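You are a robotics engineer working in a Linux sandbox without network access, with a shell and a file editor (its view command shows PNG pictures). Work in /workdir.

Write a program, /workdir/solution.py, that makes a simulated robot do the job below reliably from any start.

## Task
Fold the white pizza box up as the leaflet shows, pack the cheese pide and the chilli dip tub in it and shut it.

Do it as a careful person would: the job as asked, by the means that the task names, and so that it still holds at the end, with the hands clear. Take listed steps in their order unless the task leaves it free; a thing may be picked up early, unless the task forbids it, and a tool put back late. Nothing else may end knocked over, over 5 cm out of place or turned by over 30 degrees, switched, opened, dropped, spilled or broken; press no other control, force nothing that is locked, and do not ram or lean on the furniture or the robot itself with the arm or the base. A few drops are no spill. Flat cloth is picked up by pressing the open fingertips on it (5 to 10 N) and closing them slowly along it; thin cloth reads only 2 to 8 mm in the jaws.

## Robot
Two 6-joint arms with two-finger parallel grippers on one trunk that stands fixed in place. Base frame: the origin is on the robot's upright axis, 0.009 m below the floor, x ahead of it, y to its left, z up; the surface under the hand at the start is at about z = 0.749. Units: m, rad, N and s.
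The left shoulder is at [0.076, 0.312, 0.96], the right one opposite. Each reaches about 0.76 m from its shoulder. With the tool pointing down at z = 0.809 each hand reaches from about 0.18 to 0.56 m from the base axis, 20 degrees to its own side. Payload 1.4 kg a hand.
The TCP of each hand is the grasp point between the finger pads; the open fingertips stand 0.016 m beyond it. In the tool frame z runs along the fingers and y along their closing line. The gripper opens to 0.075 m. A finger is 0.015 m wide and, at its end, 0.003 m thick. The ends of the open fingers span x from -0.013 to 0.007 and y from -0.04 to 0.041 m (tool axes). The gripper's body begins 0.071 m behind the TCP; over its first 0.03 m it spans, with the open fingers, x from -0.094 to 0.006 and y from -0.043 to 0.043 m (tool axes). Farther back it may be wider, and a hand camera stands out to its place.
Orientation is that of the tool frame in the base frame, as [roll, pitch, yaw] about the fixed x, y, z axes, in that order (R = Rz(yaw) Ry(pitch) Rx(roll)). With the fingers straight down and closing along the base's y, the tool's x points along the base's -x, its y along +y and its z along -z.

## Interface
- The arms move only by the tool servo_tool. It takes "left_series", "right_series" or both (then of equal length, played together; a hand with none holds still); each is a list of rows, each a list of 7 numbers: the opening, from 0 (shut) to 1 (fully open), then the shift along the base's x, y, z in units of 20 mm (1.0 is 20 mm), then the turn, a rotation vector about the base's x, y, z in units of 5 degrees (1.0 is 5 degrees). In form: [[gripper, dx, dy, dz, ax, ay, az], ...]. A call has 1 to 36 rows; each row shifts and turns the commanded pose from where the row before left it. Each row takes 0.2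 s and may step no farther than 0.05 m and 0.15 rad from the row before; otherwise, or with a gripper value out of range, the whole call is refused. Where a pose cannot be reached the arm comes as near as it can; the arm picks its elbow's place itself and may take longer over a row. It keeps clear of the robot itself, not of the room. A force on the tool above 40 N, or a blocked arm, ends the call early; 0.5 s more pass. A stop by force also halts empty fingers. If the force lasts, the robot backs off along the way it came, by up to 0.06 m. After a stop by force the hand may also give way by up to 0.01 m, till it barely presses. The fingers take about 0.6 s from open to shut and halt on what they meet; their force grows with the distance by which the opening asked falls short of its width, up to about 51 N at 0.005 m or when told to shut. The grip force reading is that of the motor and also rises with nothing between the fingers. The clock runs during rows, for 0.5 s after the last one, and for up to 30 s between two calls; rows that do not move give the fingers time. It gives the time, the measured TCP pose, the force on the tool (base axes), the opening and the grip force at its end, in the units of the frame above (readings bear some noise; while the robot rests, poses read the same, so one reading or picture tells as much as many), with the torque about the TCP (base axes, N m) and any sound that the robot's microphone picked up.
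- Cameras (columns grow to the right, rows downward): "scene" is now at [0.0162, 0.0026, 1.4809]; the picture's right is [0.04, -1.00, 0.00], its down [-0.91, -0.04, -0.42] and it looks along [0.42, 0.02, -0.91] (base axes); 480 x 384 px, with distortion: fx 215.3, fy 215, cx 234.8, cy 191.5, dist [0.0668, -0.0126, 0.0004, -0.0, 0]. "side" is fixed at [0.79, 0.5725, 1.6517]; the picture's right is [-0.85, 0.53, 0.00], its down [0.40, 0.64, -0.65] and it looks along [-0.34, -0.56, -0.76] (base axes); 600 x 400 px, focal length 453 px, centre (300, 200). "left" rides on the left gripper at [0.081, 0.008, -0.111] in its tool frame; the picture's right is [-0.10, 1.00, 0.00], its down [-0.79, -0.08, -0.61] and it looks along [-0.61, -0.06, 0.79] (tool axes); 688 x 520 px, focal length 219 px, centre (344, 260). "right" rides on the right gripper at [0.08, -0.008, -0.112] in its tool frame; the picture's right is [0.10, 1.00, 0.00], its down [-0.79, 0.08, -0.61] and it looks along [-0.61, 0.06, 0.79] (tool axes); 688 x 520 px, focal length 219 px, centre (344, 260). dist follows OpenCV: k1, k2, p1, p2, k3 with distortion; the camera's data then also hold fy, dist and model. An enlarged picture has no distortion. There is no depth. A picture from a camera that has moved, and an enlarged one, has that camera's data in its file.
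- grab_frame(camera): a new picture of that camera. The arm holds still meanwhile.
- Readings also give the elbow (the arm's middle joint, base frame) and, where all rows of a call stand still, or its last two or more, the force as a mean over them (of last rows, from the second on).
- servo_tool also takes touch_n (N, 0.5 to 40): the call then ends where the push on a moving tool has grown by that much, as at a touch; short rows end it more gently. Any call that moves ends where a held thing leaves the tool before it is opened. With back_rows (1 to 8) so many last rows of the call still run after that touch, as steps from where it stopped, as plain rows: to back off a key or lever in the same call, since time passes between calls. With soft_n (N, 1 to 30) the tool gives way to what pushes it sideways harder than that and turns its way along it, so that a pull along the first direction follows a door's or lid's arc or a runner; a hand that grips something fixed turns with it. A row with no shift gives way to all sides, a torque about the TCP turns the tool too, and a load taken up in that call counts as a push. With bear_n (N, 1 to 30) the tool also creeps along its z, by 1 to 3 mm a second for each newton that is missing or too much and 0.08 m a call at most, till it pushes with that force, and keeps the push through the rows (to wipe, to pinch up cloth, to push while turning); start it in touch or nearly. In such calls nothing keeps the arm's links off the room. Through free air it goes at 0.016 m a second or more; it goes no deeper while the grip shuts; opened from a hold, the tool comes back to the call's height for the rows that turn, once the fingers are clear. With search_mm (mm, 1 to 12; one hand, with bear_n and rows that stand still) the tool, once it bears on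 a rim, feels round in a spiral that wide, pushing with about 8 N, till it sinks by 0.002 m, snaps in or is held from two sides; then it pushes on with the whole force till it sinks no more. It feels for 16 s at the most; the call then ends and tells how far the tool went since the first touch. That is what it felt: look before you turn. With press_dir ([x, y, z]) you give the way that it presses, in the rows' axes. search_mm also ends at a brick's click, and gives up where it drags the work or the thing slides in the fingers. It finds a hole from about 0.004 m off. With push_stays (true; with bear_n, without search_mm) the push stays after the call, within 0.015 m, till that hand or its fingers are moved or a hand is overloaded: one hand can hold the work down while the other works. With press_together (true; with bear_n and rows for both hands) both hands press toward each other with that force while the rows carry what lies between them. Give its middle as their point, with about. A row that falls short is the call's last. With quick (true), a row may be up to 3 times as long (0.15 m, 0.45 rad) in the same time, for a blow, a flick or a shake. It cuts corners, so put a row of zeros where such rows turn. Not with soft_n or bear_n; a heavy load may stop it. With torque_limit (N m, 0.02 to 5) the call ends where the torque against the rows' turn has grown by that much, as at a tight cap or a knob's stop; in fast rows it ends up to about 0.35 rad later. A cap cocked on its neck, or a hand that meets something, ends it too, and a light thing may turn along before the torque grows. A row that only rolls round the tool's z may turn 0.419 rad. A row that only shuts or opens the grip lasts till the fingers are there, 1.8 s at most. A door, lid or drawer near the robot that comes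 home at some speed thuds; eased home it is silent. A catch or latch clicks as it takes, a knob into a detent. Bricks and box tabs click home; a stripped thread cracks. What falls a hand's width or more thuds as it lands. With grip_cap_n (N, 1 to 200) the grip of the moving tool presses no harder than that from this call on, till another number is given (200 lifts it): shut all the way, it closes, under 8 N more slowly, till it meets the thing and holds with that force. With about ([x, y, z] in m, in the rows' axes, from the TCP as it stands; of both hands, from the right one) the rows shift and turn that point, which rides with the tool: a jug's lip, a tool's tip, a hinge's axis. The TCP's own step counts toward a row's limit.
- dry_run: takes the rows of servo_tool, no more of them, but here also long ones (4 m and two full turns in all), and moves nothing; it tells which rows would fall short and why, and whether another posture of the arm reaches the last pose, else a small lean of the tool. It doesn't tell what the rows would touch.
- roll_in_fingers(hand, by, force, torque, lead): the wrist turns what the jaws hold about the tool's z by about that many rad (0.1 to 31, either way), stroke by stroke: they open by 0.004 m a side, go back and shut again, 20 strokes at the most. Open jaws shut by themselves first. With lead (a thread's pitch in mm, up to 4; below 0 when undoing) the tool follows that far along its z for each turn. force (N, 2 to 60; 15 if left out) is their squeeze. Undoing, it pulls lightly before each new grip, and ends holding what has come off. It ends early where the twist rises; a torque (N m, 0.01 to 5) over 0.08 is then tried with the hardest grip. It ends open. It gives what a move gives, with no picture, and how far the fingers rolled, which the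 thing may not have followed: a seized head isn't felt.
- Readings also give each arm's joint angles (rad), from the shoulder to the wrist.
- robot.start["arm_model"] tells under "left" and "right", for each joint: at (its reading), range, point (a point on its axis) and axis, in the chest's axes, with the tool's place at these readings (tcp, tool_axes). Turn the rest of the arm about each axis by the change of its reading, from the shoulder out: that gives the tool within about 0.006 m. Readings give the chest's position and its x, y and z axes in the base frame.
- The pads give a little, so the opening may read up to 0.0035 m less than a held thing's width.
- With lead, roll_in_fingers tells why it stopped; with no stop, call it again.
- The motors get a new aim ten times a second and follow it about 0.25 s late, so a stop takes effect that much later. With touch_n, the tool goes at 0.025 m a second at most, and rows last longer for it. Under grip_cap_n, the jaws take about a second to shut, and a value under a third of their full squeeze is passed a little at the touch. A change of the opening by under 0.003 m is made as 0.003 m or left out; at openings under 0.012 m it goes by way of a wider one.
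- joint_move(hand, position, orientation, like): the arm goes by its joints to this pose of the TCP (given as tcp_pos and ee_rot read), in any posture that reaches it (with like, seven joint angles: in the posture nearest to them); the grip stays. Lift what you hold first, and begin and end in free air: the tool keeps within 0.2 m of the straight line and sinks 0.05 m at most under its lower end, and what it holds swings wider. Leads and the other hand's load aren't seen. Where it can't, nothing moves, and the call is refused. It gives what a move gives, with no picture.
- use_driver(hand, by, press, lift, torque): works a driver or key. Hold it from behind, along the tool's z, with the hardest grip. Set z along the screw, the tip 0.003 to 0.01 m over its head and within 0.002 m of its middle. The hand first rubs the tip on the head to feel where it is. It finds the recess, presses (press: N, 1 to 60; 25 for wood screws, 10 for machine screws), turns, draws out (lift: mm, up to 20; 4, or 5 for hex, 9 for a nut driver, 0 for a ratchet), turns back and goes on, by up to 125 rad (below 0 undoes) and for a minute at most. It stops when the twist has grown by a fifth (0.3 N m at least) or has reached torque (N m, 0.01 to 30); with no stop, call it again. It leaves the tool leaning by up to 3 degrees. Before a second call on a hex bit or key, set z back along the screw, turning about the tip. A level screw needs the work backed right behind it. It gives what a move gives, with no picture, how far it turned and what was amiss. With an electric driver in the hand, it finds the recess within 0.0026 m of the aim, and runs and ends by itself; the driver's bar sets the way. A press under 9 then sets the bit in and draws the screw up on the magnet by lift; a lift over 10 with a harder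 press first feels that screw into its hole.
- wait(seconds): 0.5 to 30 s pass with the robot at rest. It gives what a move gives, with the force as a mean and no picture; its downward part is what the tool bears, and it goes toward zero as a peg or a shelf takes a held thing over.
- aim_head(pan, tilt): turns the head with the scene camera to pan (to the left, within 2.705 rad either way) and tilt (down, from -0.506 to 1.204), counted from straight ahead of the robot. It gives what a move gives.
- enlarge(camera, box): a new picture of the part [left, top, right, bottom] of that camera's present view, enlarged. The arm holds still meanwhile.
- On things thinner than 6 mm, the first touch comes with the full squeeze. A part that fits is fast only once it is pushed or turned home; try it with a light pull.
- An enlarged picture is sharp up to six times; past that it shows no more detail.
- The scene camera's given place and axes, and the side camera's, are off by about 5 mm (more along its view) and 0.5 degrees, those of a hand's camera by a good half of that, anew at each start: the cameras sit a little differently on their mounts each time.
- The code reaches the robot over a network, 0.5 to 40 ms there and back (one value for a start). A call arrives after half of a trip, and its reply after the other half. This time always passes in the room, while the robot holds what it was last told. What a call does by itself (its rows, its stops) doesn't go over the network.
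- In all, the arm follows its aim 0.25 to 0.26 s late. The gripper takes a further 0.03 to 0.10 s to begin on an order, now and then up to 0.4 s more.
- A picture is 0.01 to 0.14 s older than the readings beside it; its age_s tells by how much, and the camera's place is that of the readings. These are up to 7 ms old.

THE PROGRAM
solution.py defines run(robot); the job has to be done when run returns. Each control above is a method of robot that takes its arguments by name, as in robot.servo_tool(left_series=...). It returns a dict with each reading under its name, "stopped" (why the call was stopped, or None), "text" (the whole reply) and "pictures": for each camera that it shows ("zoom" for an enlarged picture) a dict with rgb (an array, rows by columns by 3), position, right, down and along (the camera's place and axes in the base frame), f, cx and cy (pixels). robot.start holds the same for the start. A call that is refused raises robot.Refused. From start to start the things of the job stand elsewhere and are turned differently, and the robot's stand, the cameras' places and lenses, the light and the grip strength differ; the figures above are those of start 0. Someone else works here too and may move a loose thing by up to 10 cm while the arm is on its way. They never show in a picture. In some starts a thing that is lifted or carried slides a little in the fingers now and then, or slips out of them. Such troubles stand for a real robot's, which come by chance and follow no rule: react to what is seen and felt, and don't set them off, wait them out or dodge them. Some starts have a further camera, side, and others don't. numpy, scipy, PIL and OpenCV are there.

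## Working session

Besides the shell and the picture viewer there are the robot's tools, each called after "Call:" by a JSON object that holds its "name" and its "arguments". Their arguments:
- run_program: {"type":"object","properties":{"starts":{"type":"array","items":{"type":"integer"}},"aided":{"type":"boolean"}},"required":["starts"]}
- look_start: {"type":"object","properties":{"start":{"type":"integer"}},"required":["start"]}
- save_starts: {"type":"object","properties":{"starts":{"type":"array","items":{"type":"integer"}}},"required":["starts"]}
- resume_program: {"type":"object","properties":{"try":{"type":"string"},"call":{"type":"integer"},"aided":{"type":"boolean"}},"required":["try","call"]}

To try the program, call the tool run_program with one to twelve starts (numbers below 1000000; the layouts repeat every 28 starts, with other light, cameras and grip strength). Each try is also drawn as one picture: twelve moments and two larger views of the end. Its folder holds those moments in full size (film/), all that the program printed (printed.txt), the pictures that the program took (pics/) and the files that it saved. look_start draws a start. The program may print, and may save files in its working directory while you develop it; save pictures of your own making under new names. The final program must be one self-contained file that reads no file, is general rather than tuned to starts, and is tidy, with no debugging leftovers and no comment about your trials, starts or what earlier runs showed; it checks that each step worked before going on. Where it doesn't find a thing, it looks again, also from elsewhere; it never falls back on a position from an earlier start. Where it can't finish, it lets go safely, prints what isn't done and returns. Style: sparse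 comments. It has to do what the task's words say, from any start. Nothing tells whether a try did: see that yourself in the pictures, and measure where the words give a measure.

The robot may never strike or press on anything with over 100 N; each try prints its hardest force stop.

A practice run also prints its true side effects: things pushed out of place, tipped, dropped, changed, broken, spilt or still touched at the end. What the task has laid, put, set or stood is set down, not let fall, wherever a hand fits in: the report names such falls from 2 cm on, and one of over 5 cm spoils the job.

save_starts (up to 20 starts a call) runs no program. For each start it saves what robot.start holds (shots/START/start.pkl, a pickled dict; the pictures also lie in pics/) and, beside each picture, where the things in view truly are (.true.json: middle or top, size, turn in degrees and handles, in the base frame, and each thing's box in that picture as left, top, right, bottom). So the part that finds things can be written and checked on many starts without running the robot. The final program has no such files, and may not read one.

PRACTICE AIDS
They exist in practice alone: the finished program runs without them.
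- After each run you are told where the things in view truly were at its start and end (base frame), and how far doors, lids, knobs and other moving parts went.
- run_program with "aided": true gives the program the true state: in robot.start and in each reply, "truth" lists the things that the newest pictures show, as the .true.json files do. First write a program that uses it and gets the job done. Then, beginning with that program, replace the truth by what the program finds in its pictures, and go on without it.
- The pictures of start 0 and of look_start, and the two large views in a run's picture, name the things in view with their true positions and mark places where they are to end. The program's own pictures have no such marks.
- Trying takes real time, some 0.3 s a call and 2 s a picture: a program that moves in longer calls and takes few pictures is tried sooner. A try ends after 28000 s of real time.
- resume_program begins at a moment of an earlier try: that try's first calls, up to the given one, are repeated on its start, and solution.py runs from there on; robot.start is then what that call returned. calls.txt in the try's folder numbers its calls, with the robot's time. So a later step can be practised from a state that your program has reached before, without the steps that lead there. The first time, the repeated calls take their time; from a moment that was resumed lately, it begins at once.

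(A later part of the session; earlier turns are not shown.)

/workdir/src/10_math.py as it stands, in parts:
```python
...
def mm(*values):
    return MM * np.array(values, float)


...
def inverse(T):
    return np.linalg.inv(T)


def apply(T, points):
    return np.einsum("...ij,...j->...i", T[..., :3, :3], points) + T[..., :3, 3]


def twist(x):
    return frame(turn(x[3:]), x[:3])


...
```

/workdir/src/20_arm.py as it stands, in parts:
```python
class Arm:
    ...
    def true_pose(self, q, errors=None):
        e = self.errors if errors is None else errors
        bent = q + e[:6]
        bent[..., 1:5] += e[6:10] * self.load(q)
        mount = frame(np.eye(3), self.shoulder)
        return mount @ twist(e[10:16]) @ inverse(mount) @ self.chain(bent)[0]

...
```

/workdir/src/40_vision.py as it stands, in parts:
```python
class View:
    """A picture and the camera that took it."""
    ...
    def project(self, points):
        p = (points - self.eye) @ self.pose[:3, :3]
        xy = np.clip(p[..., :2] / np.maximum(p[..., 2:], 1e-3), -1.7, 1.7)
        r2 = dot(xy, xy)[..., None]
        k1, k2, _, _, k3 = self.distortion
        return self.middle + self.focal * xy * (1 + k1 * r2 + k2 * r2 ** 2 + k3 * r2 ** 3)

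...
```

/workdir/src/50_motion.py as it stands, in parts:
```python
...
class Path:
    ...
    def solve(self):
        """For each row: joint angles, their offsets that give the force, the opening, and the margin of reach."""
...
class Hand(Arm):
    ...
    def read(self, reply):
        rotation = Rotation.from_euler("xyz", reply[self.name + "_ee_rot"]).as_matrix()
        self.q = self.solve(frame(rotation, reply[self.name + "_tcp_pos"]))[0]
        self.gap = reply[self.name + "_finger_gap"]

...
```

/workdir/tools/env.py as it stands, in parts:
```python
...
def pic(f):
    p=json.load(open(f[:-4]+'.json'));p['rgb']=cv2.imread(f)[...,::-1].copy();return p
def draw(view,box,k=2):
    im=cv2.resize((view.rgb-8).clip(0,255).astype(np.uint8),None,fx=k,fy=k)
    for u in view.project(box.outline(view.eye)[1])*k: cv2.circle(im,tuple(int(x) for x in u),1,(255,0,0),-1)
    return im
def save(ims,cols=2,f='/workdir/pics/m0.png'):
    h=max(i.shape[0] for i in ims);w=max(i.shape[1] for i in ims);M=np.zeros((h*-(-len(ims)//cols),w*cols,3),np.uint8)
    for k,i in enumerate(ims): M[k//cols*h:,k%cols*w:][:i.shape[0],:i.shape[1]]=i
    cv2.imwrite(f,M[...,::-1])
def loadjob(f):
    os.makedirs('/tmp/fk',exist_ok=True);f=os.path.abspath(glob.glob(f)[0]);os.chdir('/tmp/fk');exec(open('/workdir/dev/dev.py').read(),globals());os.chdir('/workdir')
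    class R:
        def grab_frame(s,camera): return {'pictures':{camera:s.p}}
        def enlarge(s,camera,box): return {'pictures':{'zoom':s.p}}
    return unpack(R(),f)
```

```bash
cd /workdir && grep -h "r.down.*l.press (.. -[67]" runs/05[23]_*/log.txt | cut -c40-; grep -hE "^ +[lr]\.(fold|squeeze|seat|ease).*(rim|inner)=|click" runs/053_start{9,14,20,21,22}/log.txt | sed 's/  */ /g' | cut -c1-110; cat > /tmp/t2.py <<'E'
exec(open('/workdir/tools/env.py').read())
ims=[]
for s,cp in((9,418),(22,434)):
    job=loadjob(f'runs/053_start{s}/cp{cp}*');h=job.left
    for f in sorted(glob.glob(f'runs/053_start{s}/pics/*left.png'))[::-1]:
        p=pic(f);v=View(p,gains=h.gains);q=h.solve(v.given@inverse(h.mount))[0];v.pose=h.true_pose(q)@h.mount@twist(h.errors[16:])
        print(f,apply(inverse(job.box.pose)@h.true_pose(q),[.006,0,.016])*1000);break
    im=draw(v,job.box,3)
    for u in v.project(apply(job.box.pose,mm(*[(x,y,48) for x in range(-118,119,6) for y in(-71.5,-64.6)])))*3: cv2.circle(im,tuple(int(x) for x in u),2,(0,0,255),-1)
    for u in v.project(apply(h.true_pose(q),mm((6,3,16),(6,-3,16))))*3: cv2.circle(im,tuple(int(x) for x in u),2,(0,255,0),-1)
    ims.append(im[0:800,450:1200])
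save(ims)
E
python3 /tmp/t2.py
```

```text
 0 -1) l.press (49 -64 50) e(-1 5 1) F(0 -3 -7) 
 0 -1) l.press (78 -67 22) e(-2 1 0) F(0 0 1) 
 0 0) l.press (78 -63 22) e(-2 5 0) F(0 0 0) 
 0) l.press (47 -69 49) e(-3 0 0) F(0 0 -10) 
 0 -1) l.press (81 -67 24) e(1 1 2) F(-1 0 -2) g31 
 0) l.press (49 -69 48) e(-1 0 -1) F(1 -1 -9) 
 r.fold (14 -50 24) e(-6 -8 2) F(1 -5 -6) rim=98 inner=60 RS=90 LF=90 box+[3 0 0 1 0]
 r.squeeze (23 -62 7) e(3 2 -8) F(2 -1 5) g8 rim=71 inner=109 RS=88 box+[-2 0 2 -1 1]
 r.seat (21 -62 6) e(1 3 1) F(0 0 -19) g9 rim=77 inner=103 box+[-1 0 -2 0 -1]
 r.ease (21 -59 5) e(1 6 0) F(0 -1 0) inner=101
 !! 302 heard: click, click
 r.ease (116 120 127) e(1 -2 -2) F(0 0 1) rim=88 back=44 lid=11 flap=-1 RB=86 RW=87 LB=87
 l.fold (21 -52 17) e(1 -10 -4) F(1 -5 -2) rim=93 inner=67 RF=90 LS=90 LF=90
 l.squeeze (24 -65 6) e(4 -1 -9) F(1 0 4) g8 front=90 rim=70 inner=110 box+[-2 0 3 1 1]
 l.seat (24 -61 7) e(4 4 2) F(-1 0 -20) g9 rim=78 inner=103 box+[ 0 0 -3 0 -1]
 l.ease (20 -64 4) e(0 1 -1) F(0 0 1) inner=101
 !! 337 heard: click, click
 l.fold (16 -49 18) e(-4 -7 -3) F(2 -4 -2) rim=97 inner=61 RF=90 LS=90
 l.squeeze (21 -63 6) e(1 1 -9) F(2 0 4) g8 rim=70 inner=110
 l.seat (19 -60 8) e(-1 5 3) F(-1 0 -19) g9 rim=78 inner=103
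 l.ease (18 -60 5) e(-2 5 0) F(0 -1 1) inner=101
 !! 314 heard: click, click
 r.fold (16 -54 18) e(-4 -12 -4) F(1 -4 -3) rim=93 inner=67 RF=90 LF=90 box+[-3 -1 0 -1 0]
 r.squeeze (22 -66 8) e(2 -2 -7) F(1 0 2) g8 front=90 rim=71 inner=110 box+[0 0 3 0 1]
 !! 293 heard: click, click
 r.seat (21 -63 7) e(1 2 2) F(0 0 -20) g9 rim=80 inner=100 box+[ 0 0 -3 1 -1]
 l.fold (18 -49 18) e(-2 -8 -3) F(0 -4 -3) rim=96 inner=61 RF=90 LS=90 LF=90
 l.squeeze (26 -62 5) e(6 2 -10) F(1 0 4) g9 rim=70 inner=110
 l.ease (19 -58 5) e(-1 7 0) F(0 0 1) rim=75 inner=104
 !! 318 heard: click, click
runs/053_start9/pics/470_left.png [-49.674 -67.965  75.792]
runs/053_start22/pics/488_left.png [-49.919 -67.529  75.709]
```

View /workdir/pics/m0.png

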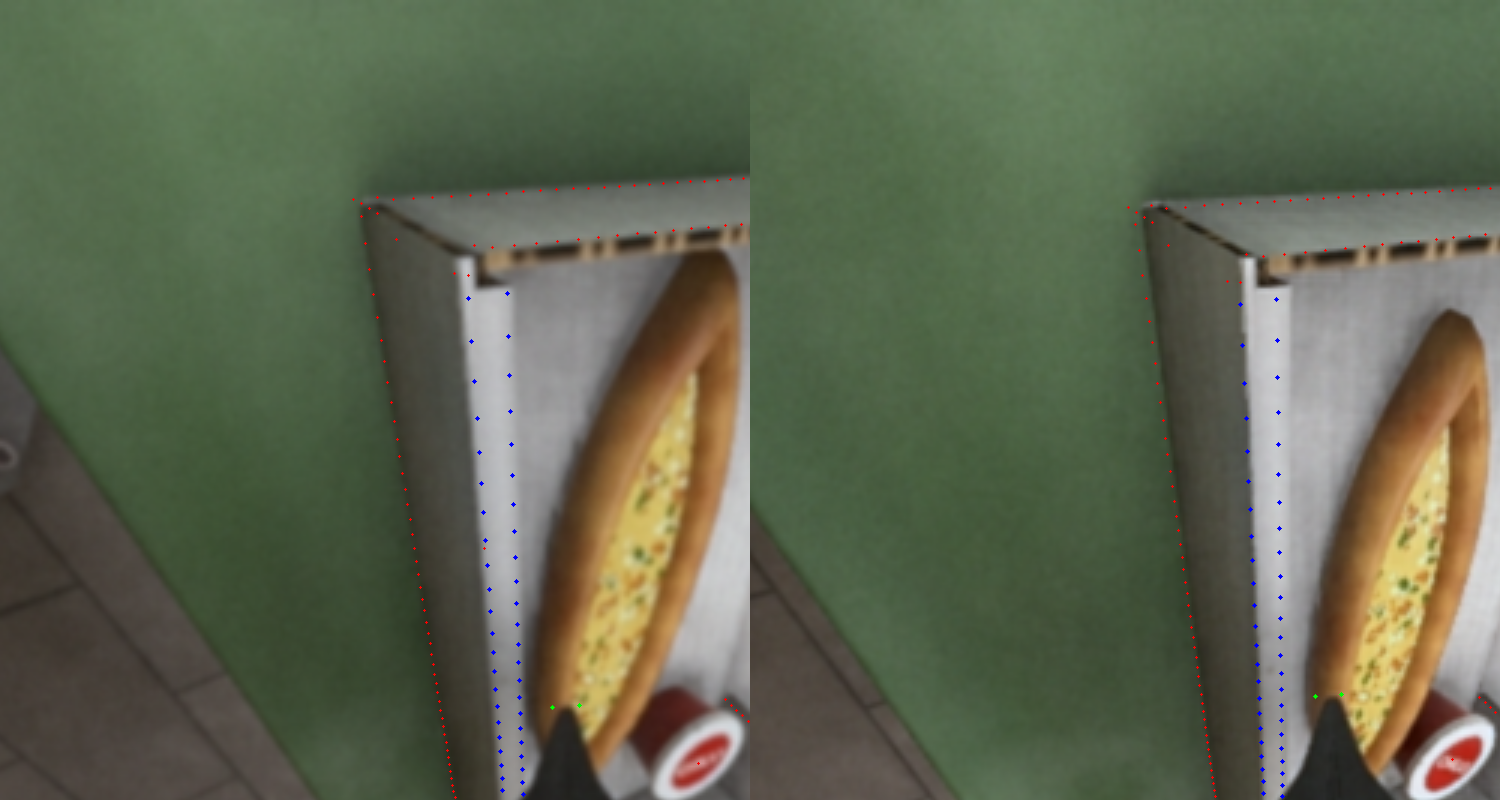

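```bash
cd /workdir && wc -l src/* dev/* && cat src/10_math.py src/20_arm.py src/30_box.py
```

```text
   87 src/10_math.py
  125 src/20_arm.py
  150 src/30_box.py
  235 src/40_vision.py
  263 src/50_motion.py
  168 src/60_bench.py
  598 src/70_job.py
   92 src/80_run.py
   11 src/90_main.py
   95 dev/dev.py
 1824 total
import re
from collections import namedtuple
from contextlib import suppress
from itertools import product

import cv2
import numpy as np
from scipy.optimize import least_squares
from scipy.spatial import cKDTree
from scipy.spatial.transform import Rotation

MM = 0.001
EX, EY, EZ = np.eye(3)
rad, deg, norm = np.radians, np.degrees, np.linalg.norm


class Failed(Exception):
    pass


def mm(*values):
    return MM * np.array(values, float)


def turn(vector):
    return Rotation.from_rotvec(vector).as_matrix()


def rotvec(matrix):
    return Rotation.from_matrix(matrix).as_rotvec()


def unit(v):
    return v / np.maximum(norm(v, axis=-1, keepdims=True), 1e-12)


def dot(a, b):
    return (a * b).sum(-1)


def wrap(angle):
    return (angle + np.pi) % (2 * np.pi) - np.pi


def heading(angle):
    return np.stack([np.cos(angle), np.sin(angle), 0 * angle], -1)


def bearing(v):
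    return np.arctan2(v[..., 1], v[..., 0])


def between(rows, marks, wanted):
    return np.transpose([np.interp(wanted, marks, column) for column in rows.T])


def frame(rotation, position):
    T = np.zeros(np.broadcast_shapes(np.shape(rotation)[:-2], np.shape(position)[:-1]) + (4, 4))
    T[..., :3, :3], T[..., :3, 3], T[..., 3, 3] = rotation, position, 1
    return T


def level(position, yaw):
    return frame(turn(np.multiply.outer(yaw, EZ)), position)


def inverse(T):
    return np.linalg.inv(T)


def apply(T, points):
    return np.einsum("...ij,...j->...i", T[..., :3, :3], points) + T[..., :3, 3]


def twist(x):
    return frame(turn(x[3:]), x[:3])


def difference(A, B):
    spin = rotvec(A[..., :3, :3] @ np.swapaxes(B[..., :3, :3], -1, -2))
    return np.concatenate([A[..., :3, 3] - B[..., :3, 3], spin], -1)


def nudged(T, x):
    return frame(turn(x[..., 3:6]) @ T[..., :3, :3], T[..., :3, 3] + x[..., :3])


class Arm:
    """Kinematics and shape of one arm, as its motors read it and as it truly stands."""

    OFFSET, UPPER, FORE, CRANK, LINK = 0.02, 0.264, 0.2522, 0.2401, 0.074
    KNUCKLE = mm(-44, 0, -166.3)
    # Errors: joint zeros, joint sag per N m, shoulder mount, camera mount.
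    USUAL = np.r_[[0] * 6, 0.001, 0.0015, 0.008, 0.013, [0] * 12]
    SPREAD = np.r_[[0.05] * 6, 0.002, 0.003, 0.006, 0.006, [0.008] * 3, [0.015] * 3, [0.003] * 3, [0.006] * 3]

    def __init__(self, start, name):
        model = start["arm_model"][name]
        self.name = name
        self.side = 1 if name == "right" else -1
        self.shoulder = np.r_[model["point"][0][:2], start["chest position"][2]]
        self.limits = np.delete(model["range"], 2, axis=0)
        self.errors = self.USUAL.copy()
        self.sightings = []

    def chain(self, q):
        """The tool's pose, and a point and the direction of each joint's axis."""
        q1, q2, q3, q4, q5, q6 = np.moveaxis(np.asarray(q)[..., None], -2, 0)
        out = heading(-q1[..., 0])
        across = np.cross(EZ, out)

        def link(angle):
            return out * np.sin(angle) + EZ * np.cos(angle)

        pitch = q2 + q3 + q4
        root = self.shoulder + self.OFFSET * out
        elbow = root + self.UPPER * link(q2)
        wrist = elbow + self.FORE * link(q2 + q3 - self.CRANK)
        knuckle = wrist + self.LINK * link(pitch)
        swing = link(pitch - np.pi / 2)
        z = link(pitch) * np.sin(q5) - across * np.cos(q5)
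        x = np.cross(z, swing) * np.sin(q6) - swing * np.cos(q6)
        R = np.stack([x, np.cross(z, x), z], -1)
        points = np.stack([self.shoulder + 0 * out, root, elbow, wrist, knuckle, knuckle], -2)
        axes = np.stack([0 * out - EZ, across, across, across, swing, -z], -2)
        return frame(R, knuckle - R @ self.KNUCKLE), points, axes

    def solve(self, T):
        """Joint angles for a pose as read, and their margin (negative out of reach)."""
        x, z = T[..., :3, 0], T[..., :3, 2]
        knuckle = apply(T, self.KNUCKLE) - self.shoulder
        out = heading(bearing(knuckle))
        q5 = np.arccos(np.clip(dot(z, np.cross(out, EZ)), -1, 1))
        pitch = np.arctan2(dot(z, out), z[..., 2]) % (2 * np.pi)
        reach = dot(knuckle, out) - self.OFFSET - self.LINK * np.sin(pitch)
        height = knuckle[..., 2] - self.LINK * np.cos(pitch)
        stretch = (reach ** 2 + height ** 2 - self.UPPER ** 2 - self.FORE ** 2) / (2 * self.UPPER * self.FORE)
        bend = np.arccos(np.clip(stretch, -1, 1))
        q2 = np.arctan2(reach, height) - np.arctan2(self.FORE * np.sin(bend), self.UPPER + self.FORE * np.cos(bend))
        q3 = bend + self.CRANK
        swing = EZ * np.sin(pitch)[..., None] - out * np.cos(pitch)[..., None]
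        q6 = np.arctan2(dot(x, np.cross(z, swing)), -dot(x, swing))
        q = np.stack([-bearing(knuckle), q2, q3, pitch - q2 - q3, q5, q6], -1)
        margin = np.minimum(q - self.limits[:, 0], self.limits[:, 1] - q).min(-1)
        return q, np.minimum(margin, 2 * (0.95 - stretch))

    def load(self, q):
        T, p, axes = self.chain(q)
        p = np.moveaxis(p, -2, 0)
        centres = [(p[1] + p[2]) / 2, (p[2] + p[3]) / 2, p[4] + 0.04 * axes[..., 4, :],
                   p[4] + 0.035 * T[..., :3, 2], p[4] + 0.075 * T[..., :3, 2]]
        parts = list(zip([12.7, 9.8, 4.4, 3.9, 6.9], centres))
        levers = np.stack([sum(w * (c - p[j]) for w, c in parts[j - 1:]) for j in range(1, 5)], -2)
        return np.cross(levers, axes[..., 1:5, :])[..., 2]

    def true_pose(self, q, errors=None):
        e = self.errors if errors is None else errors
        bent = q + e[:6]
        bent[..., 1:5] += e[6:10] * self.load(q)
        mount = frame(np.eye(3), self.shoulder)
        return mount @ twist(e[10:16]) @ inverse(mount) @ self.chain(bent)[0]

    def joints_for(self, goal):
        """Joint readings at which the tool truly has this pose, and their margin."""
        asked = goal
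        for _ in range(4):
            q = self.solve(asked)[0]
            asked = goal @ inverse(self.true_pose(q)) @ self.chain(q)[0]
        return self.solve(asked)

    def calibrate(self):
        """Fit the errors to the sightings: (joints, camera on tool, box in camera, true box, weights)."""
        q, mounts, seen, true, weights = map(np.array, zip(*self.sightings))

        def residuals(x):
            e = self.USUAL + x * self.SPREAD
            misses = difference(self.true_pose(q, e) @ mounts @ twist(e[16:]) @ seen, true)
            return np.r_[(np.einsum("nij,nj->ni", weights, misses) * trust[:, None]).ravel(), x]

        trust = np.ones(len(q))
        x = (self.errors - self.USUAL) / self.SPREAD
        for _ in range(4):
            fit = least_squares(residuals, x, max_nfev=4)
            x = fit.x
            misses = norm(fit.fun[:-len(x)].reshape(-1, 6), axis=1) / trust
            trust = 1 / np.hypot(1, misses / max(3, np.median(misses)))
        self.errors = self.USUAL + x * self.SPREAD
        return misses

    def balls(self, q, gaps):
        """Balls that fill the arm at each posture: centres, radii, and height above the fingertips."""
        rows = []
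        for finger in (1, -1):
            for z, back, r in ((14, -8, 2), (7, -11, 3), (0, -14, 4), (-8, -18, 5), (-17, -23, 6), (-30, -32, 8),
                               (-45, -48, 11), (-60, -92, 12)):
                rows += [(x, finger * r, z, r, finger) for x in np.linspace(6 - r, back + r, 3 if z > -50 else 5)]
        rows += [(x, y, -83, 12, 0) for x in np.linspace(-6, -82, 4) for y in (-31, 0, 31)]
        rows += [(-44, 0, z, 30, 0) for z in np.linspace(-110, -175, 4)]
        rows += [(x, -self.side * x / 10, -125, 7, 0) for x in range(0, 71, 14)] + [(90, -9 * self.side, -123, 18, 0)]
        rows = np.array(rows, float)
        T, p, axes = self.chain(q)
        true = self.true_pose(q)
        hand = apply(true[:, None], MM * rows[:, :3] + np.multiply.outer(np.outer(gaps, rows[:, 4]) / 2, EY))
        hump = p[:, 2] + 0.05 * np.cross(unit(p[:, 3] - p[:, 2]), axes[:, 2])
        links = [p[:, 4] + s * axes[:, 4] for s in (0.04, 0.06)] + [p[:, 3] + s * axes[:, 3] for s in (-0.015, 0.015)]
        links += list(np.linspace(p[:, 3], hump, 8)) + list(np.linspace(p[:, 2], p[:, 1], 7)[:4])
        links = apply((true @ inverse(T))[:, None], np.stack(links, 1))
        count = links.shape[1]
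        return (np.concatenate([hand, links], 1), MM * np.r_[rows[:, 3], [30] * count],
                MM * np.r_[16 - rows[:, 2], [250] * count])


CARD, CREASE = 0.003, 0.005
Panel = namedtuple("Panel", "parent corners pivot out axis")


def sided(side, name):
    return ("right " if side > 0 else "left ") + name


def lay_out():
    """The blank's panels, lying flat: x to the right, y toward the lid. A panel's first edge is its crease."""
    def across(near, far):
        return [(-near[0], near[1]), near, far, (-far[0], far[1])]

    shapes = {"base": (None, across((121.5, -71.5), (121.5, 71.5))),
              "front": ("base", across((123, -71.5), (123, -116.5))),
              "rim": ("front", across((118.5, -116.5), (118.5, -123.4))),
              "inner": ("rim", across((118.5, -123.4), (115.8, -165.1))),
              "back": ("base", across((121.2, 71.5), (121.2, 116.5))),
              "lid": ("back", across((117.5, 116.5), (117.5, 249.5))),
              "flap": ("lid", across((111.6, 249.5), (100.2, 285.4)))}
    for s in (1, -1):
        for name, parent, corners in (
                ("side", "base", [(121.5, -68.2), (121.5, 68.2), (166.5, 68.2), (166.5, -68.2)]),
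                ("front ear", sided(s, "side"),
                 [(125.3, -68.2), (164.4, -68.2), (164.4, -105.7), (154.7, -125.6), (125.3, -125.6)]),
                ("back ear", sided(s, "side"),
                 [(125.3, 68.2), (164.4, 68.2), (164.4, 101.1), (154.1, 120.8), (125.3, 120.8)]),
                ("wing", "lid", [(117.5, 123.5), (117.5, 242.3), (153.7, 227.9), (153.7, 163.7), (146, 148.6),
                                 (139, 137.9), (130, 128.7), (124.5, 125)])):
            shapes[sided(s, name)] = (parent, [(s * x, y) for x, y in corners])
    panels = {}
    for name, (parent, corners) in shapes.items():
        corners = np.c_[MM * np.array(corners), np.full(len(corners), CARD / 2)]
        out = np.cross(unit(corners[1] - corners[0]), EZ)
        pivot = corners[:2].mean(0)
        if out @ (corners[2] - pivot) > 0:
            corners = corners[::-1]
        else:
            out = -out
        panels[name] = Panel(parent, corners, pivot, out, np.cross(out, EZ))
    return panels


PANELS = lay_out()
NAMES = list(PANELS)


def within(corners, points, grow=0.0):
    outward = unit(np.cross(np.roll(corners, -1, 0) - corners, EZ))
    return (points @ outward.T - dot(corners, outward) < grow).all(-1)


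def carries(name, other):
    return other is not None and (other == name or carries(name, PANELS[other].parent))


def sample_edges(step=0.004):
    """Points along the panels' edges: owner, place, outward direction, and whether the card is cut there."""
    found = []
    slots = [np.c_[mm((x, -66.8), (x, -61.6), (x + 36.8, -61.6), (x + 36.8, -66.8)), [CARD / 2] * 4]
             for x in (-85.8, 49)]
    for owner, corners, hole in [(i, p.corners, False) for i, p in enumerate(PANELS.values())] + [
            (0, slot, True) for slot in slots]:
        for a, b in zip(corners, np.roll(corners, -1, 0)):
            out, count = unit(np.cross(b - a, EZ)), int(norm(b - a) / step)
            for point in a + np.outer((np.arange(count) + 0.5) / count, b - a):
                if NAMES[owner] == "inner" and out[1] < -0.9 and 0.05 < abs(point[0]) < 0.085:
                    point = point + 0.0031 * out
                joined = any(within(p.corners, point + 0.0005 * out) for p in PANELS.values())
                found.append((owner, point, out, hole or not joined))
    return map(np.array, zip(*found))


EDGE_OWNER, EDGE_POINT, EDGE_OUT, EDGE_CUT = sample_edges()
CARRIED = np.array([[carries(a, b) for b in NAMES] for a in NAMES])
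GRID = np.array(list(product(np.arange(-0.164, 0.17, 0.008), np.arange(-0.16, 0.29, 0.008), [CARD / 2])))
FACE_POINTS = [np.r_[GRID[within(p.corners, GRID)], EDGE_POINT[EDGE_OWNER == i]] for i, p in enumerate(PANELS.values())]


class Box:
    """Where the box lies, and how far each panel is folded (degrees)."""

    def __init__(self, pose, angles=None):
        self.pose = pose
        self.angles = {**dict.fromkeys(NAMES, 0.0), **(angles or {})}
        frames = {None: pose}
        for name, p in PANELS.items():
            R = turn(p.axis * rad(self.angles[name]))
            frames[name] = frames[p.parent] @ frame(R, p.pivot - R @ p.pivot)
        self.frames = np.array([frames[name] for name in NAMES])
        self.centre, self.yaw = pose[:3, 3], bearing(pose[:3, 0])

    def __getitem__(self, name):
        return self.angles[name]

    def folded(self, angles):
        return Box(self.pose, {**self.angles, **angles})

    def seen_from(self, side):
        """The box in its own frame, mirrored so that this side is the right one."""
        swap = {"left": sided(-side, ""), "right": sided(side, "")}
        names = (name.partition(" ") for name in NAMES)
        return Box(np.eye(4), {swap.get(a, a) + c: self[a + b + c] for a, b, c in names})

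    def frame_of(self, name):
        return self.frames[NAMES.index(name)]

    def face(self, name):
        return apply(self.frame_of(name), FACE_POINTS[NAMES.index(name)])

    def cloud(self, without=()):
        return np.vstack([self.face(name) for name in NAMES if not any(carries(other, name) for other in without)])

    def depths(self, eye, points):
        """Where the line of sight through each point meets each panel: 1 at the point, inf if it misses."""
        found = []
        for T, panel in zip(inverse(self.frames), PANELS.values()):
            origin = apply(T, eye)
            rays = apply(T, points) - origin
            depth = (CARD * (origin[2] > 0) - origin[2]) / (rays[:, 2] + 1e-12)
            hit = (depth > 0) & within(panel.corners, origin + rays * depth[:, None], 0.0003)
            found.append(np.where(hit, depth, np.inf))
        return np.array(found)

    def cuts(self, eye):
        """The cut edges that show their brown core: index and place."""
        T = self.frames[EDGE_OWNER]
        points, out = apply(T, EDGE_POINT), np.einsum("nij,nj->ni", T[:, :3, :3], EDGE_OUT)
        depths = np.where(np.arange(len(NAMES))[:, None] == EDGE_OWNER, np.inf, self.depths(eye, points))
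        keep = np.flatnonzero(EDGE_CUT & (dot(out, unit(eye - points)) > 0.45) & (depths.min(0) > 0.999))
        return keep, points[keep]

    def outline(self, eye, skip=()):
        """The edges at which white card is seen to end: index, place and outward direction."""
        T = self.frames[EDGE_OWNER]
        normal, out = T[:, :3, 2], np.einsum("nij,nj->ni", T[:, :3, :3], EDGE_OUT)
        points = apply(T, EDGE_POINT)
        sight = unit(eye - points)
        facing = dot(normal, sight)
        points = points + normal * np.sign(facing)[:, None] * CARD / 2
        seen = (self.depths(eye, points - 0.001 * out).min(0) > 0.999) & (abs(facing) > 0.08)
        seen &= normal[:, 2] * np.sign(facing) > -0.1
        seen &= ~CARRIED[[NAMES.index(name) for name in skip]].any(0)[EDGE_OWNER]
        band = dot(out, sight) > 0.25
        against_table = np.isinf(self.depths(eye, points + 0.003 * out).min(0))
        slot = (EDGE_OWNER == 0) & EDGE_CUT
        keep = np.flatnonzero(seen & ((EDGE_CUT & band) | (against_table & ~band) | slot))
        return keep, (points - CREASE * out * ~EDGE_CUT[:, None])[keep], out[keep]
```

```bash
cd /workdir && cat src/50_motion.py src/60_bench.py
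```

```text
OPEN = 75
FINGERTIP = 0.016
STIFFNESS = np.array([80, 80, 80, 10, 10, 10.0])
FLEX = 0.001 * np.array([1, 1, 1.5, 9, 13, 13])
Row = namedtuple("Row", "part point rotation gap force edge")


def attitude(spin=0, out=0, back=0, yaw=0):
    """The right hand's rotation: fingers down, camera to the front; spun, leant to the front and outward, yawed."""
    down = np.array([[0, -1, 0], [-1, 0, 0], [0, 0, -1.0]])
    return turn(EZ * rad(yaw)) @ turn(EY * rad(out)) @ turn(EX * rad(back)) @ turn(EZ * rad(spin)) @ down


class Path:
    """The way of a fingertip (finger 1 or -1) or of the middle between both (0), in mm from an origin.

    It is written for the box's right side and mirrored for its left."""

    def __init__(self, hand, origin, finger=0, side=None, rows=()):
        self.hand, self.origin, self.finger, self.side = hand, origin, finger, side or hand.side
        self.rows, self.axes = list(rows), origin[:3, :3] * [self.side, 1, 1]

    def to(self, point=None, rotation=None, gap=None, force=None, edge=None, part=None, speed=80):
        goal = Row(part, point, rotation, gap, force, edge)
        last = self.rows[-1] if self.rows else Row("start", point, rotation, gap, (0, 0, 0), edge or 0)
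        goal = Row(*(a if b is None else b for a, b in zip(last, goal)))
        spin = rotvec(goal.rotation @ last.rotation.T)
        way = max(norm(np.subtract(goal.point, last.point)), 100 * norm(spin), abs(goal.gap - last.gap) / 2)
        count = int(np.ceil(max(way / (0.2 * speed), norm(np.subtract(goal.force, last.force)) / 5, 1)))
        for t in np.arange(1, count + 1) / count:
            point, gap, force, edge = (np.multiply(last[i], 1 - t) + np.multiply(goal[i], t) for i in (1, 3, 4, 5))
            self.rows.append(Row(goal.part, point, turn(t * spin) @ last.rotation, gap, force, edge))
        return self

    def pick(self, rows):
        return Path(self.hand, self.origin, self.finger, self.side, rows)

    def __getitem__(self, part):
        return self.pick([row for row in self.rows if row.part == part])

    def solve(self):
        """For each row: joint angles, their offsets that give the force, the opening, and the margin of reach."""
        _, points, rotations, gaps, forces, edges = map(np.array, zip(*self.rows))
        points = self.origin[:3, 3] + MM * points @ self.axes.T
        rotations = self.axes @ rotations * [1, self.side, 1]
        tips = np.c_[MM * edges, -self.side * self.finger * MM * gaps / 2, np.full(len(gaps), FINGERTIP)]
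        q, margin = self.hand.joints_for(frame(rotations, points) @ frame(np.eye(3), -tips))
        tool, pivots, joint_axes = self.hand.chain(q)
        push = dot(np.cross(joint_axes, apply(tool, tips)[:, None] - pivots), (forces @ self.axes.T)[:, None])
        push *= 1 / STIFFNESS + FLEX
        return q, push, MM * gaps, np.minimum(margin, self.hand.solve(self.hand.chain(q + push)[0])[1])


class Hand(Arm):
    """An arm with its present readings and orders."""

    def __init__(self, start, name):
        super().__init__(start, name)
        self.read(start)
        self.aim, self.opening, self.trim = self.q, self.gap, np.zeros(6)
        self.astray, self.gains = False, (1, 1, 1)
        self.mount = inverse(self.chain(self.q)[0]) @ View(start["pictures"][name]).given
        self.home = self.solve(frame(attitude(-90 - 50 * self.side), self.shoulder + mm(150, -210 * self.side, 20)))[0]

    def read(self, reply):
        rotation = Rotation.from_euler("xyz", reply[self.name + "_ee_rot"]).as_matrix()
        self.q = self.solve(frame(rotation, reply[self.name + "_tcp_pos"]))[0]
        self.gap = reply[self.name + "_finger_gap"]

    def bent(self):
        return self.q - FLEX * STIFFNESS * (self.aim - self.q)

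    def pose(self):
        return self.true_pose(self.bent())

    def tip(self):
        return apply(self.pose(), FINGERTIP * EZ)

    def force(self):
        """The push of the fingertips, from how far each joint trails its aim."""
        tool, pivots, axes = self.chain(self.q)
        friction = np.array([0.7, 1.2, 1.2, 0.12, 0.1, 0.06])
        levers = np.cross(axes, apply(tool, FINGERTIP * EZ) - pivots) / friction[:, None]
        return np.linalg.lstsq(levers, STIFFNESS * (self.aim - self.q) / friction, rcond=None)[0]

    def rows_to(self, aims, gaps):
        poses = self.chain(np.r_[[self.aim], aims])[0]
        steps = difference(poses[1:], poses[:-1]) / np.repeat([0.02, rad(5)], 3)
        return np.c_[np.clip(gaps / (MM * OPEN), 0, 1), steps]


def off_trunk(hand, q, gaps):
    """How far the arm keeps from the plate that it stands on, both truly and as its motors read it."""
    centres, radii, _ = hand.balls(q, gaps)
    as_read = apply((hand.chain(q)[0] @ inverse(hand.true_pose(q)))[:, None], centres)
    beyond = np.maximum(np.r_[centres + mm(12, 0, 0), as_read] - hand.shoulder - mm(90, 0, -75), 0)
    return np.hypot(beyond[..., 0], beyond[..., 2]) - radii - 0.016


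class Room:
    """What the arms have to keep clear of."""

    def __init__(self, table, points, arms=()):
        self.table, self.tree = table, cKDTree(points)
        self.arms = [(cKDTree(c[:, r == size].reshape(-1, 3)), size) for c, r, _ in arms for size in np.unique(r)]

    def slack(self, hand, q, gaps, touching=0.0):
        """The least room to spare on the way through these postures; so much of the fingers' ends may touch things."""
        states = np.c_[q, gaps]
        way = np.r_[0, np.cumsum(norm(np.diff(states, axis=0) * [0.45, 0.35, 0.3, 0.2, 0.15, 0.1, 0.5], axis=1) + 1e-6)]
        states = between(states, way, np.r_[way[::-2], np.arange(0, way[-1], 0.015)])
        q, gaps = states[:, :6], states[:, 6]
        centres, radii, heights = hand.balls(q, gaps)
        body = heights > touching
        near = np.minimum(self.tree.query(centres[:, body], distance_upper_bound=0.07)[0], centres[:, body, 2] - self.table)
        slacks = [near - radii[body] - 0.002, off_trunk(hand, q, gaps)]
        slacks += [tree.query(centres, distance_upper_bound=0.1)[0] - radii - size - 0.024 for tree, size in self.arms]
        return min(s.min() for s in slacks)

    def best(self, paths, touching=0.02, enough=0.006, part=None):
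        """The first of these paths that leaves enough room (in one part, if named), or else the roomiest."""
        best, most = None, -0.003
        paths = numbered(paths)  #dev
        for path in paths:
            q, push, gaps, margin = (path[part] if part else path).solve()
            slack = 0.1 * (margin.min() - 0.06)
            if slack > most:
                slack = min(slack, off_trunk(path.hand, q + push, gaps).min(), self.slack(path.hand, q, gaps, touching))
            if slack > most:
                best, most = path, slack
            if slack >= enough:
                break
        if best is None:
            why(self, touching)  #dev
            raise Failed("no way for the hand within reach")
        log("    plan", best.hand.name, round(most * 1000), "#%d" % best.number)  #dev
        return best


def sweep(path):
    q, push, gaps, _ = path.pick(path.rows[::-2]).solve()
    return path.hand.balls(np.r_[q, q + push], np.r_[gaps, gaps])


def padded(rows, count):
    return rows[np.minimum(np.arange(count), len(rows) - 1)]


class Rig:
    """Moves both arms."""

    def __init__(self, robot):
        self.robot = robot
        self.left, self.right = self.hands = [Hand(robot.start, name) for name in ("left", "right")]
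        self.clicks = 0

    def other(self, hand):
        return self.left if hand is self.right else self.right

    def call(self, tool, **arguments):
        reply = getattr(self.robot, tool)(**arguments)
        for hand in self.hands:
            hand.read(reply)
        self.clicks += "".join(re.findall(r"heard:.*", reply["text"])).count("click")
        return reply

    def send(self, orders, **options):
        """Play joint aims and openings, given for each hand that moves."""
        count = max(len(aims) for aims, _ in orders.values())
        orders = {hand: np.c_[np.r_[[hand.aim], padded(aims, count)], np.r_[hand.opening, padded(gaps, count)]]
                  for hand, (aims, gaps) in orders.items()}
        rows = np.array([hand.rows_to(o[1:, :6], o[1:, 6]) for hand, o in orders.items()])
        splits = 1 + np.maximum(norm(rows[..., 1:4], axis=-1) / 2.3, norm(rows[..., 4:], axis=-1) / 1.6).max(0) // 1
        times = np.concatenate([i + np.arange(1, n + 1) / n for i, n in enumerate(splits)])
        for chunk in np.array_split(times, -(-len(times) // 36)):
            parts = {hand: between(o, range(count + 1), chunk) for hand, o in orders.items()}
            series = {hand.name + "_series": hand.rows_to(p[:, :6], p[:, 6]).tolist() for hand, p in parts.items()}
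            reply = self.call("servo_tool", **series, **options)
            for hand, part in parts.items():
                hand.aim, hand.opening = part[-1, :6], part[-1, 6]
            if reply["stopped"] or "out of reach" in reply["text"]:
                rest = {hand: (np.array([hand.aim]), np.array([hand.opening])) for hand in self.hands}
                for hand in self.hands if reply["stopped"] else parts:
                    hand.aim = hand.q
                slip = re.search(r"row (\d+).*held thing left", reply["stopped"] or "")
                if not slip:
                    for hand in parts:
                        hand.trim, hand.astray = np.zeros(6), True
                    raise Failed("the arm stopped short: %s" % (reply["stopped"] or "out of reach"))
                first = int(np.ceil(chunk[min(int(slip[1]), len(chunk)) - 1]))
                return self.send({**rest, **{hand: (o[first:, :6], o[first:, 6]) for hand, o in orders.items()}})

    def play(self, *paths, **options):
        orders = {}
        for path in paths:
            q, push, gaps, _ = path.solve()
            orders[path.hand] = (q + push + np.outer(0.5 ** np.arange(1, len(q) + 1), path.hand.trim), gaps)
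            path.hand.trim = np.zeros(6)
        self.send(orders, **options)
        trace(self, paths)  #dev

    def follow(self, path, most):
        """Play row by row, pushing harder (up to so many newtons) while the hand lags. Tells if it got to the end."""
        hand, (q, push, gaps, _) = path.hand, path.solve()
        i = stalls = extra = 0
        while i < len(q) and stalls < 8:
            force = path.axes @ path.rows[i].force
            extra = np.clip(extra, -norm(force), most - norm(force))
            hand.trim = push[i] * extra / norm(force)
            self.send({hand: (np.clip([q[i] + push[i] + hand.trim], *(hand.limits + [0.02, -0.02]).T), gaps[[i]])})
            trace(self, [path], i)  #dev
            lag = (apply(hand.true_pose(q[i]), FINGERTIP * EZ) - hand.tip()) @ unit(force) / MM
            extra += np.clip((0.35 + 0.15 * stalls) * lag, -3, 3)
            i, stalls = (i + 1, 0) if lag < (1.5 if i < len(q) - 1 else 0.8) else (i, stalls + 1)
        trace(self, [path])  #dev
        return i >= len(q) - 1

    def route(self, hand, goal, gap, room):
        """Joint aims from where the hand is to a posture, over the things in the room."""
        def raised(q, rise, retreat):
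            T = hand.chain(q)[0]
            inward = unit((hand.shoulder - T[:3, 3]) * [1, 1, 0])
            for back in np.arange(retreat, 0.2, 0.02):
                via, margin = hand.solve(nudged(T, np.r_[rise * EZ + back * inward, 0, 0, 0]))
                if rise and margin > 0.04:
                    return via
            return q

        best, most = None, -np.inf
        for rise, retreat in product((0, 0.04, 0.08, 0.13, 0.2), (0, 0.06)):
            ends = [q if norm(q - hand.home) < 0.1 else raised(q, rise, retreat) for q in (hand.aim, goal)]
            corners = [hand.aim, *ends, goal]
            legs = [np.linspace(a, b, 1 + int(np.ceil(abs((b - a) * [12, 12, 12, 9, 9, 7.5]).max())))[1:]
                    for a, b in zip(corners, corners[1:])]
            aims = np.vstack(legs + [goal])
            slack = room.slack(hand, aims, np.full(len(aims), max(gap, hand.opening)))
            if slack > most + 0.002:
                best, most = aims, slack
            if slack > 0.012:
                break
        return best

    def travel(self, room, *paths, **options):
        """Bring each hand to where its path starts."""
        orders = {}
        for path in paths:
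            q, _, gaps, _ = path["start"].solve()
            aims = self.route(path.hand, q[0], gaps[0], room)
            orders[path.hand] = (aims, np.linspace(path.hand.opening, gaps[0], len(aims) + 1)[1:])
        self.send(orders, **options)

    def park(self, room, *hands):
        away = [hand for hand in hands or self.hands if norm(hand.aim - hand.home) > 0.01]
        if away:
            self.send({hand: (self.route(hand, hand.home, 0, room), np.array([hand.opening])) for hand in away})
        for hand in away:
            if hand.astray:
                T = hand.chain(hand.home)[0]
                self.call("joint_move", hand=hand.name, position=T[:3, 3].tolist(),
                          orientation=Rotation.from_matrix(T[:3, :3]).as_euler("xyz").tolist())
                hand.astray = False


Thing = namedtuple("Thing", "name find foot height size grip")
TUB = Thing("tub", find_tub, 0.0, 0.032, (0.025, 0.025), 8)
PIDE = Thing("pide", find_pide, 0.005, 0.017, (0.095, 0.027), 4.5)
BLANK_MIDDLE = mm(0, 54, 0)


class Bench(Rig):
    """Keeps track of the things on the table."""

    def __init__(self, robot):
        super().__init__(robot)
        self.table = self.left.shoulder[2] - 0.22
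        self.correction, self.gains = np.eye(4), (1, 1, 1)
        self.box = self.wide = None
        self.places = {}
        self.clutter = np.zeros((1, 3))

    def room(self, *paths, without=(), extra=()):
        points = [self.clutter, *extra]
        if self.box and "base" not in without:
            points.append(self.box.cloud(without))
        for thing, pose in self.places.items():
            if thing.name not in without:
                points.append(apply(pose, heading(np.arange(0, 6.2, 0.15)) * (*thing.size, 0) + thing.height * EZ))
        return Room(self.table, np.vstack(points), [sweep(path) for path in paths])

    def scene(self):
        self.wide = View(self.robot.grab_frame(camera="scene")["pictures"]["scene"], self.correction, self.gains)
        return self.wide

    def close_up(self, points, border=12):
        pixels = self.wide.project(points)
        size = self.wide.white.shape[::-1]
        corners = np.clip([pixels.min(0) - border, pixels.max(0) + border], 0, size).astype(int)
        reply = self.robot.enlarge(camera="scene", box=corners.ravel().tolist())
        return View(reply["pictures"]["zoom"], self.correction, self.gains)

    def hand_view(self, hand):
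        self.call("wait", seconds=0.5)
        view = View(self.robot.grab_frame(camera=hand.name)["pictures"][hand.name], gains=hand.gains)
        view.pose = hand.true_pose(hand.q) @ hand.mount @ twist(hand.errors[16:])
        return view

    def first_look(self):
        """Find the flat blank, which then serves as the gauge for the table and the head's camera."""
        self.park(self.room())
        for pan in (0, 0.3, -0.3):
            self.call("aim_head", pan=pan, tilt=1.1)
            view = self.scene()
            fit = fit_box(view, find_blank(view, self.table), [0.02] * 3 + [0, 0, 0.1], reaches=(4, 3, 2, 2))
            if fit.count > 220:
                break
        else:
            raise Failed("the flat box is not in sight")
        self.gains = white_balance(view, fit.box)
        seen = fit_box(self.close_up(fit.box.cloud()), fit.box, [0.01] * 3 + [0.008, 0.008, 0.03]).box
        self.box = Box(level(seen.centre, seen.yaw))
        self.correction = self.box.pose @ inverse(seen.pose)
        self.table = self.box.centre[2]

    def look(self, **ranges):
        """With the hands away, find the box again, and the angles of the panels named."""
        self.park(self.room())
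        box, fits = self.box, []
        for span in (0, 0.07, 0.14):
            if span:
                box = best_move(self.scene(), self.box, slides(self.box, span, 23), 0.008)
            view = self.close_up(np.r_[box.cloud(), box.folded({name: ends[0] for name, ends in ranges.items()}).cloud()])
            fits.append(find_box(view, box, ranges))
            keep_look(self, box, ranges)  #dev
            if fits[-1].share > 0.62:
                break
        fit = max(fits, key=lambda fit: fit.share)
        if fit.share < 0.42:
            raise Failed("the box is not in sight")
        self.box = fit.box
        compare(self, fit, view)  #dev
        return self.box

    def spot(self, thing, view, near):
        """The pose of a thing's foot, if the view shows it near a point."""
        foot = np.r_[near[:2], self.table + thing.foot]
        pose = thing.find(Plan(view, foot + thing.height * EZ, 0.12 + thing.size[0], 0.0015))
        return None if pose is None else pose @ level(-thing.height * EZ, 0.0)

    def search(self, thing):
        """Sightings of a thing: from the head, and then from the hands, held over the table."""
        top = self.table + thing.foot + thing.height
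        plan = whole_table(self.scene(), top)
        for _ in range(4):
            guess = thing.find(plan)
            if guess is not None:
                yield self.spot(thing, self.close_up(apply(guess, 0.13 * heading(np.arange(8.0)))), guess[:3, 3])
                plan.rgb[norm(plan.points - guess[:3, 3], axis=-1) < 0.015] = 0
        for (x, y), hand in product(((330, 380), (300, 520), (100, 400)), self.hands):
            room, origin = self.room(), level(top * EZ, rad(-90))
            self.travel(room, room.best(Path(hand, origin).to((x, y, 210), attitude(0, 0, back), OPEN) for back in (0, 15, 30)))
            view, below = self.hand_view(hand), hand.tip()
            self.park(room)
            yield self.spot(thing, view, below)

    def locate(self, thing):
        self.park(self.room())
        for pose in self.search(thing):
            if pose is not None:
                self.places[thing] = pose
                found(self, thing)  #dev
                return pose
        raise Failed("the %s is not in sight" % thing.name)

    def survey(self):
        """Map the free table and what stands on it, but for the box and the tub."""
        tub, view = apply(self.locate(TUB), TUB.height / 2 * EZ), self.wide
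        self.plan = plan = whole_table(view, self.table)
        flat = plan.points.reshape(-1, 3)
        card = np.isfinite(self.box.depths(view.eye, flat).min(0)).reshape(plan.green.shape)
        free = (plan.green > 0.5) | (plan.distance_to(card) < 0.012)
        free |= norm(np.cross(unit(plan.points - view.eye), tub - view.eye), axis=-1) < 0.042
        free = cv2.medianBlur(free.astype(np.uint8), 5)
        labels = cv2.connectedComponents(free)[1]
        cloth = (labels == plan.at(labels, self.box.centre)) & (plan.distance_to(plan.green > 0.5) < -0.005)
        hull = cv2.convexHull(cv2.findNonZero(cloth.astype(np.uint8)))
        self.overhang = plan.distance_to(cv2.fillConvexPoly(0 * free, hull, 1) > 0)
        taken = (free == 0) & (self.overhang < -0.025) & (plan.points[..., 0] > 0.2)
        self.space = plan.distance_to(taken)
        self.clutter = np.r_[[np.zeros(3)], plan.points[taken] + np.outer(np.where(self.space[taken] < -0.02, 0.028, 0.007), EZ)]

    def sight(self, hand):
        """Tell if a hand's camera finds the box in its place, and learn from that how the arm truly stands."""
        view = self.hand_view(hand)
        known = len(hand.sightings) > 5
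        loose = [name for name in NAMES if carries("back", name) and self.box["back"] > 3]
        guess = best_move(view, self.box, slides(self.box, 0.06, 13) if known else camera_turns(view, 7), 0.008)
        near = fit_box(view, self.box, [0.005] * 3 + [0.02] * 3, loose, (6, 4, 3, 2, 2))
        far = fit_box(view, guess, [0.02] * 3 + [0.1] * 3, loose, (12, 8, 5, 3, 2, 2))
        fit = far if far.count > (1.25 if known else 1) * near.count else near
        moved = norm(apply(self.box.pose @ inverse(fit.box.pose), hand.tip()) - hand.tip())
        log("    sight", hand.name, near.count, far.count, round(moved * 1000, 1))  #dev
        if fit.count < 80 or moved > (0.008 if known else 0.04):
            return fit.count >= 60 and moved < 0.014
        if not hand.sightings:
            hand.gains = white_balance(view, fit.box)
        doubt = fit.doubt + np.diag([0.0004] * 3 + [0.002] * 3) ** 2
        hand.sightings.append((hand.q, hand.mount, inverse(view.pose) @ fit.box.pose,
                               self.box.pose, np.linalg.cholesky(inverse(doubt)).T))
        hand.calibrate()
        return True

    def calibrate(self):
        stances = [((90, -40, 110), 0, 0, 10), ((150, -40, 70), 0, 45, 0), ((130, -90, 60), 0, 10, 25),
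                   ((40, -90, 70), 90, 0, 0), ((90, -20, 90), 90, 25, 15), ((120, 0, 70), 140, 10, 10),
                   ((20, -40, 60), 45, 15, 10), ((60, -30, 70), -45, 10, 20), ((130, -60, 60), -20, 0, 0),
                   ((90, 30, 130), 30, 30, 35)]
        for hand in self.hands:
            if len(hand.sightings) > 6:
                continue
            middle = np.clip(apply(self.box.pose, BLANK_MIDDLE), [0.42, -0.06, 0], [0.44, 0.06, 1])
            for point, spin, out, back in stances:
                room = self.room()
                self.travel(room, room.best(Path(hand, level(middle, rad(-90))).to(point, attitude(spin, out + a, back + b), OPEN)
                                            for a, b in ((0, 0), (10, 10), (0, -15), (20, 20), (20, -20), (-20, 0))))
                self.sight(hand)
            self.park(self.room())
            if len(hand.sightings) <= 6:
                hand.sightings = []
                raise Failed("the %s hand's camera does not find the box" % hand.name)
```

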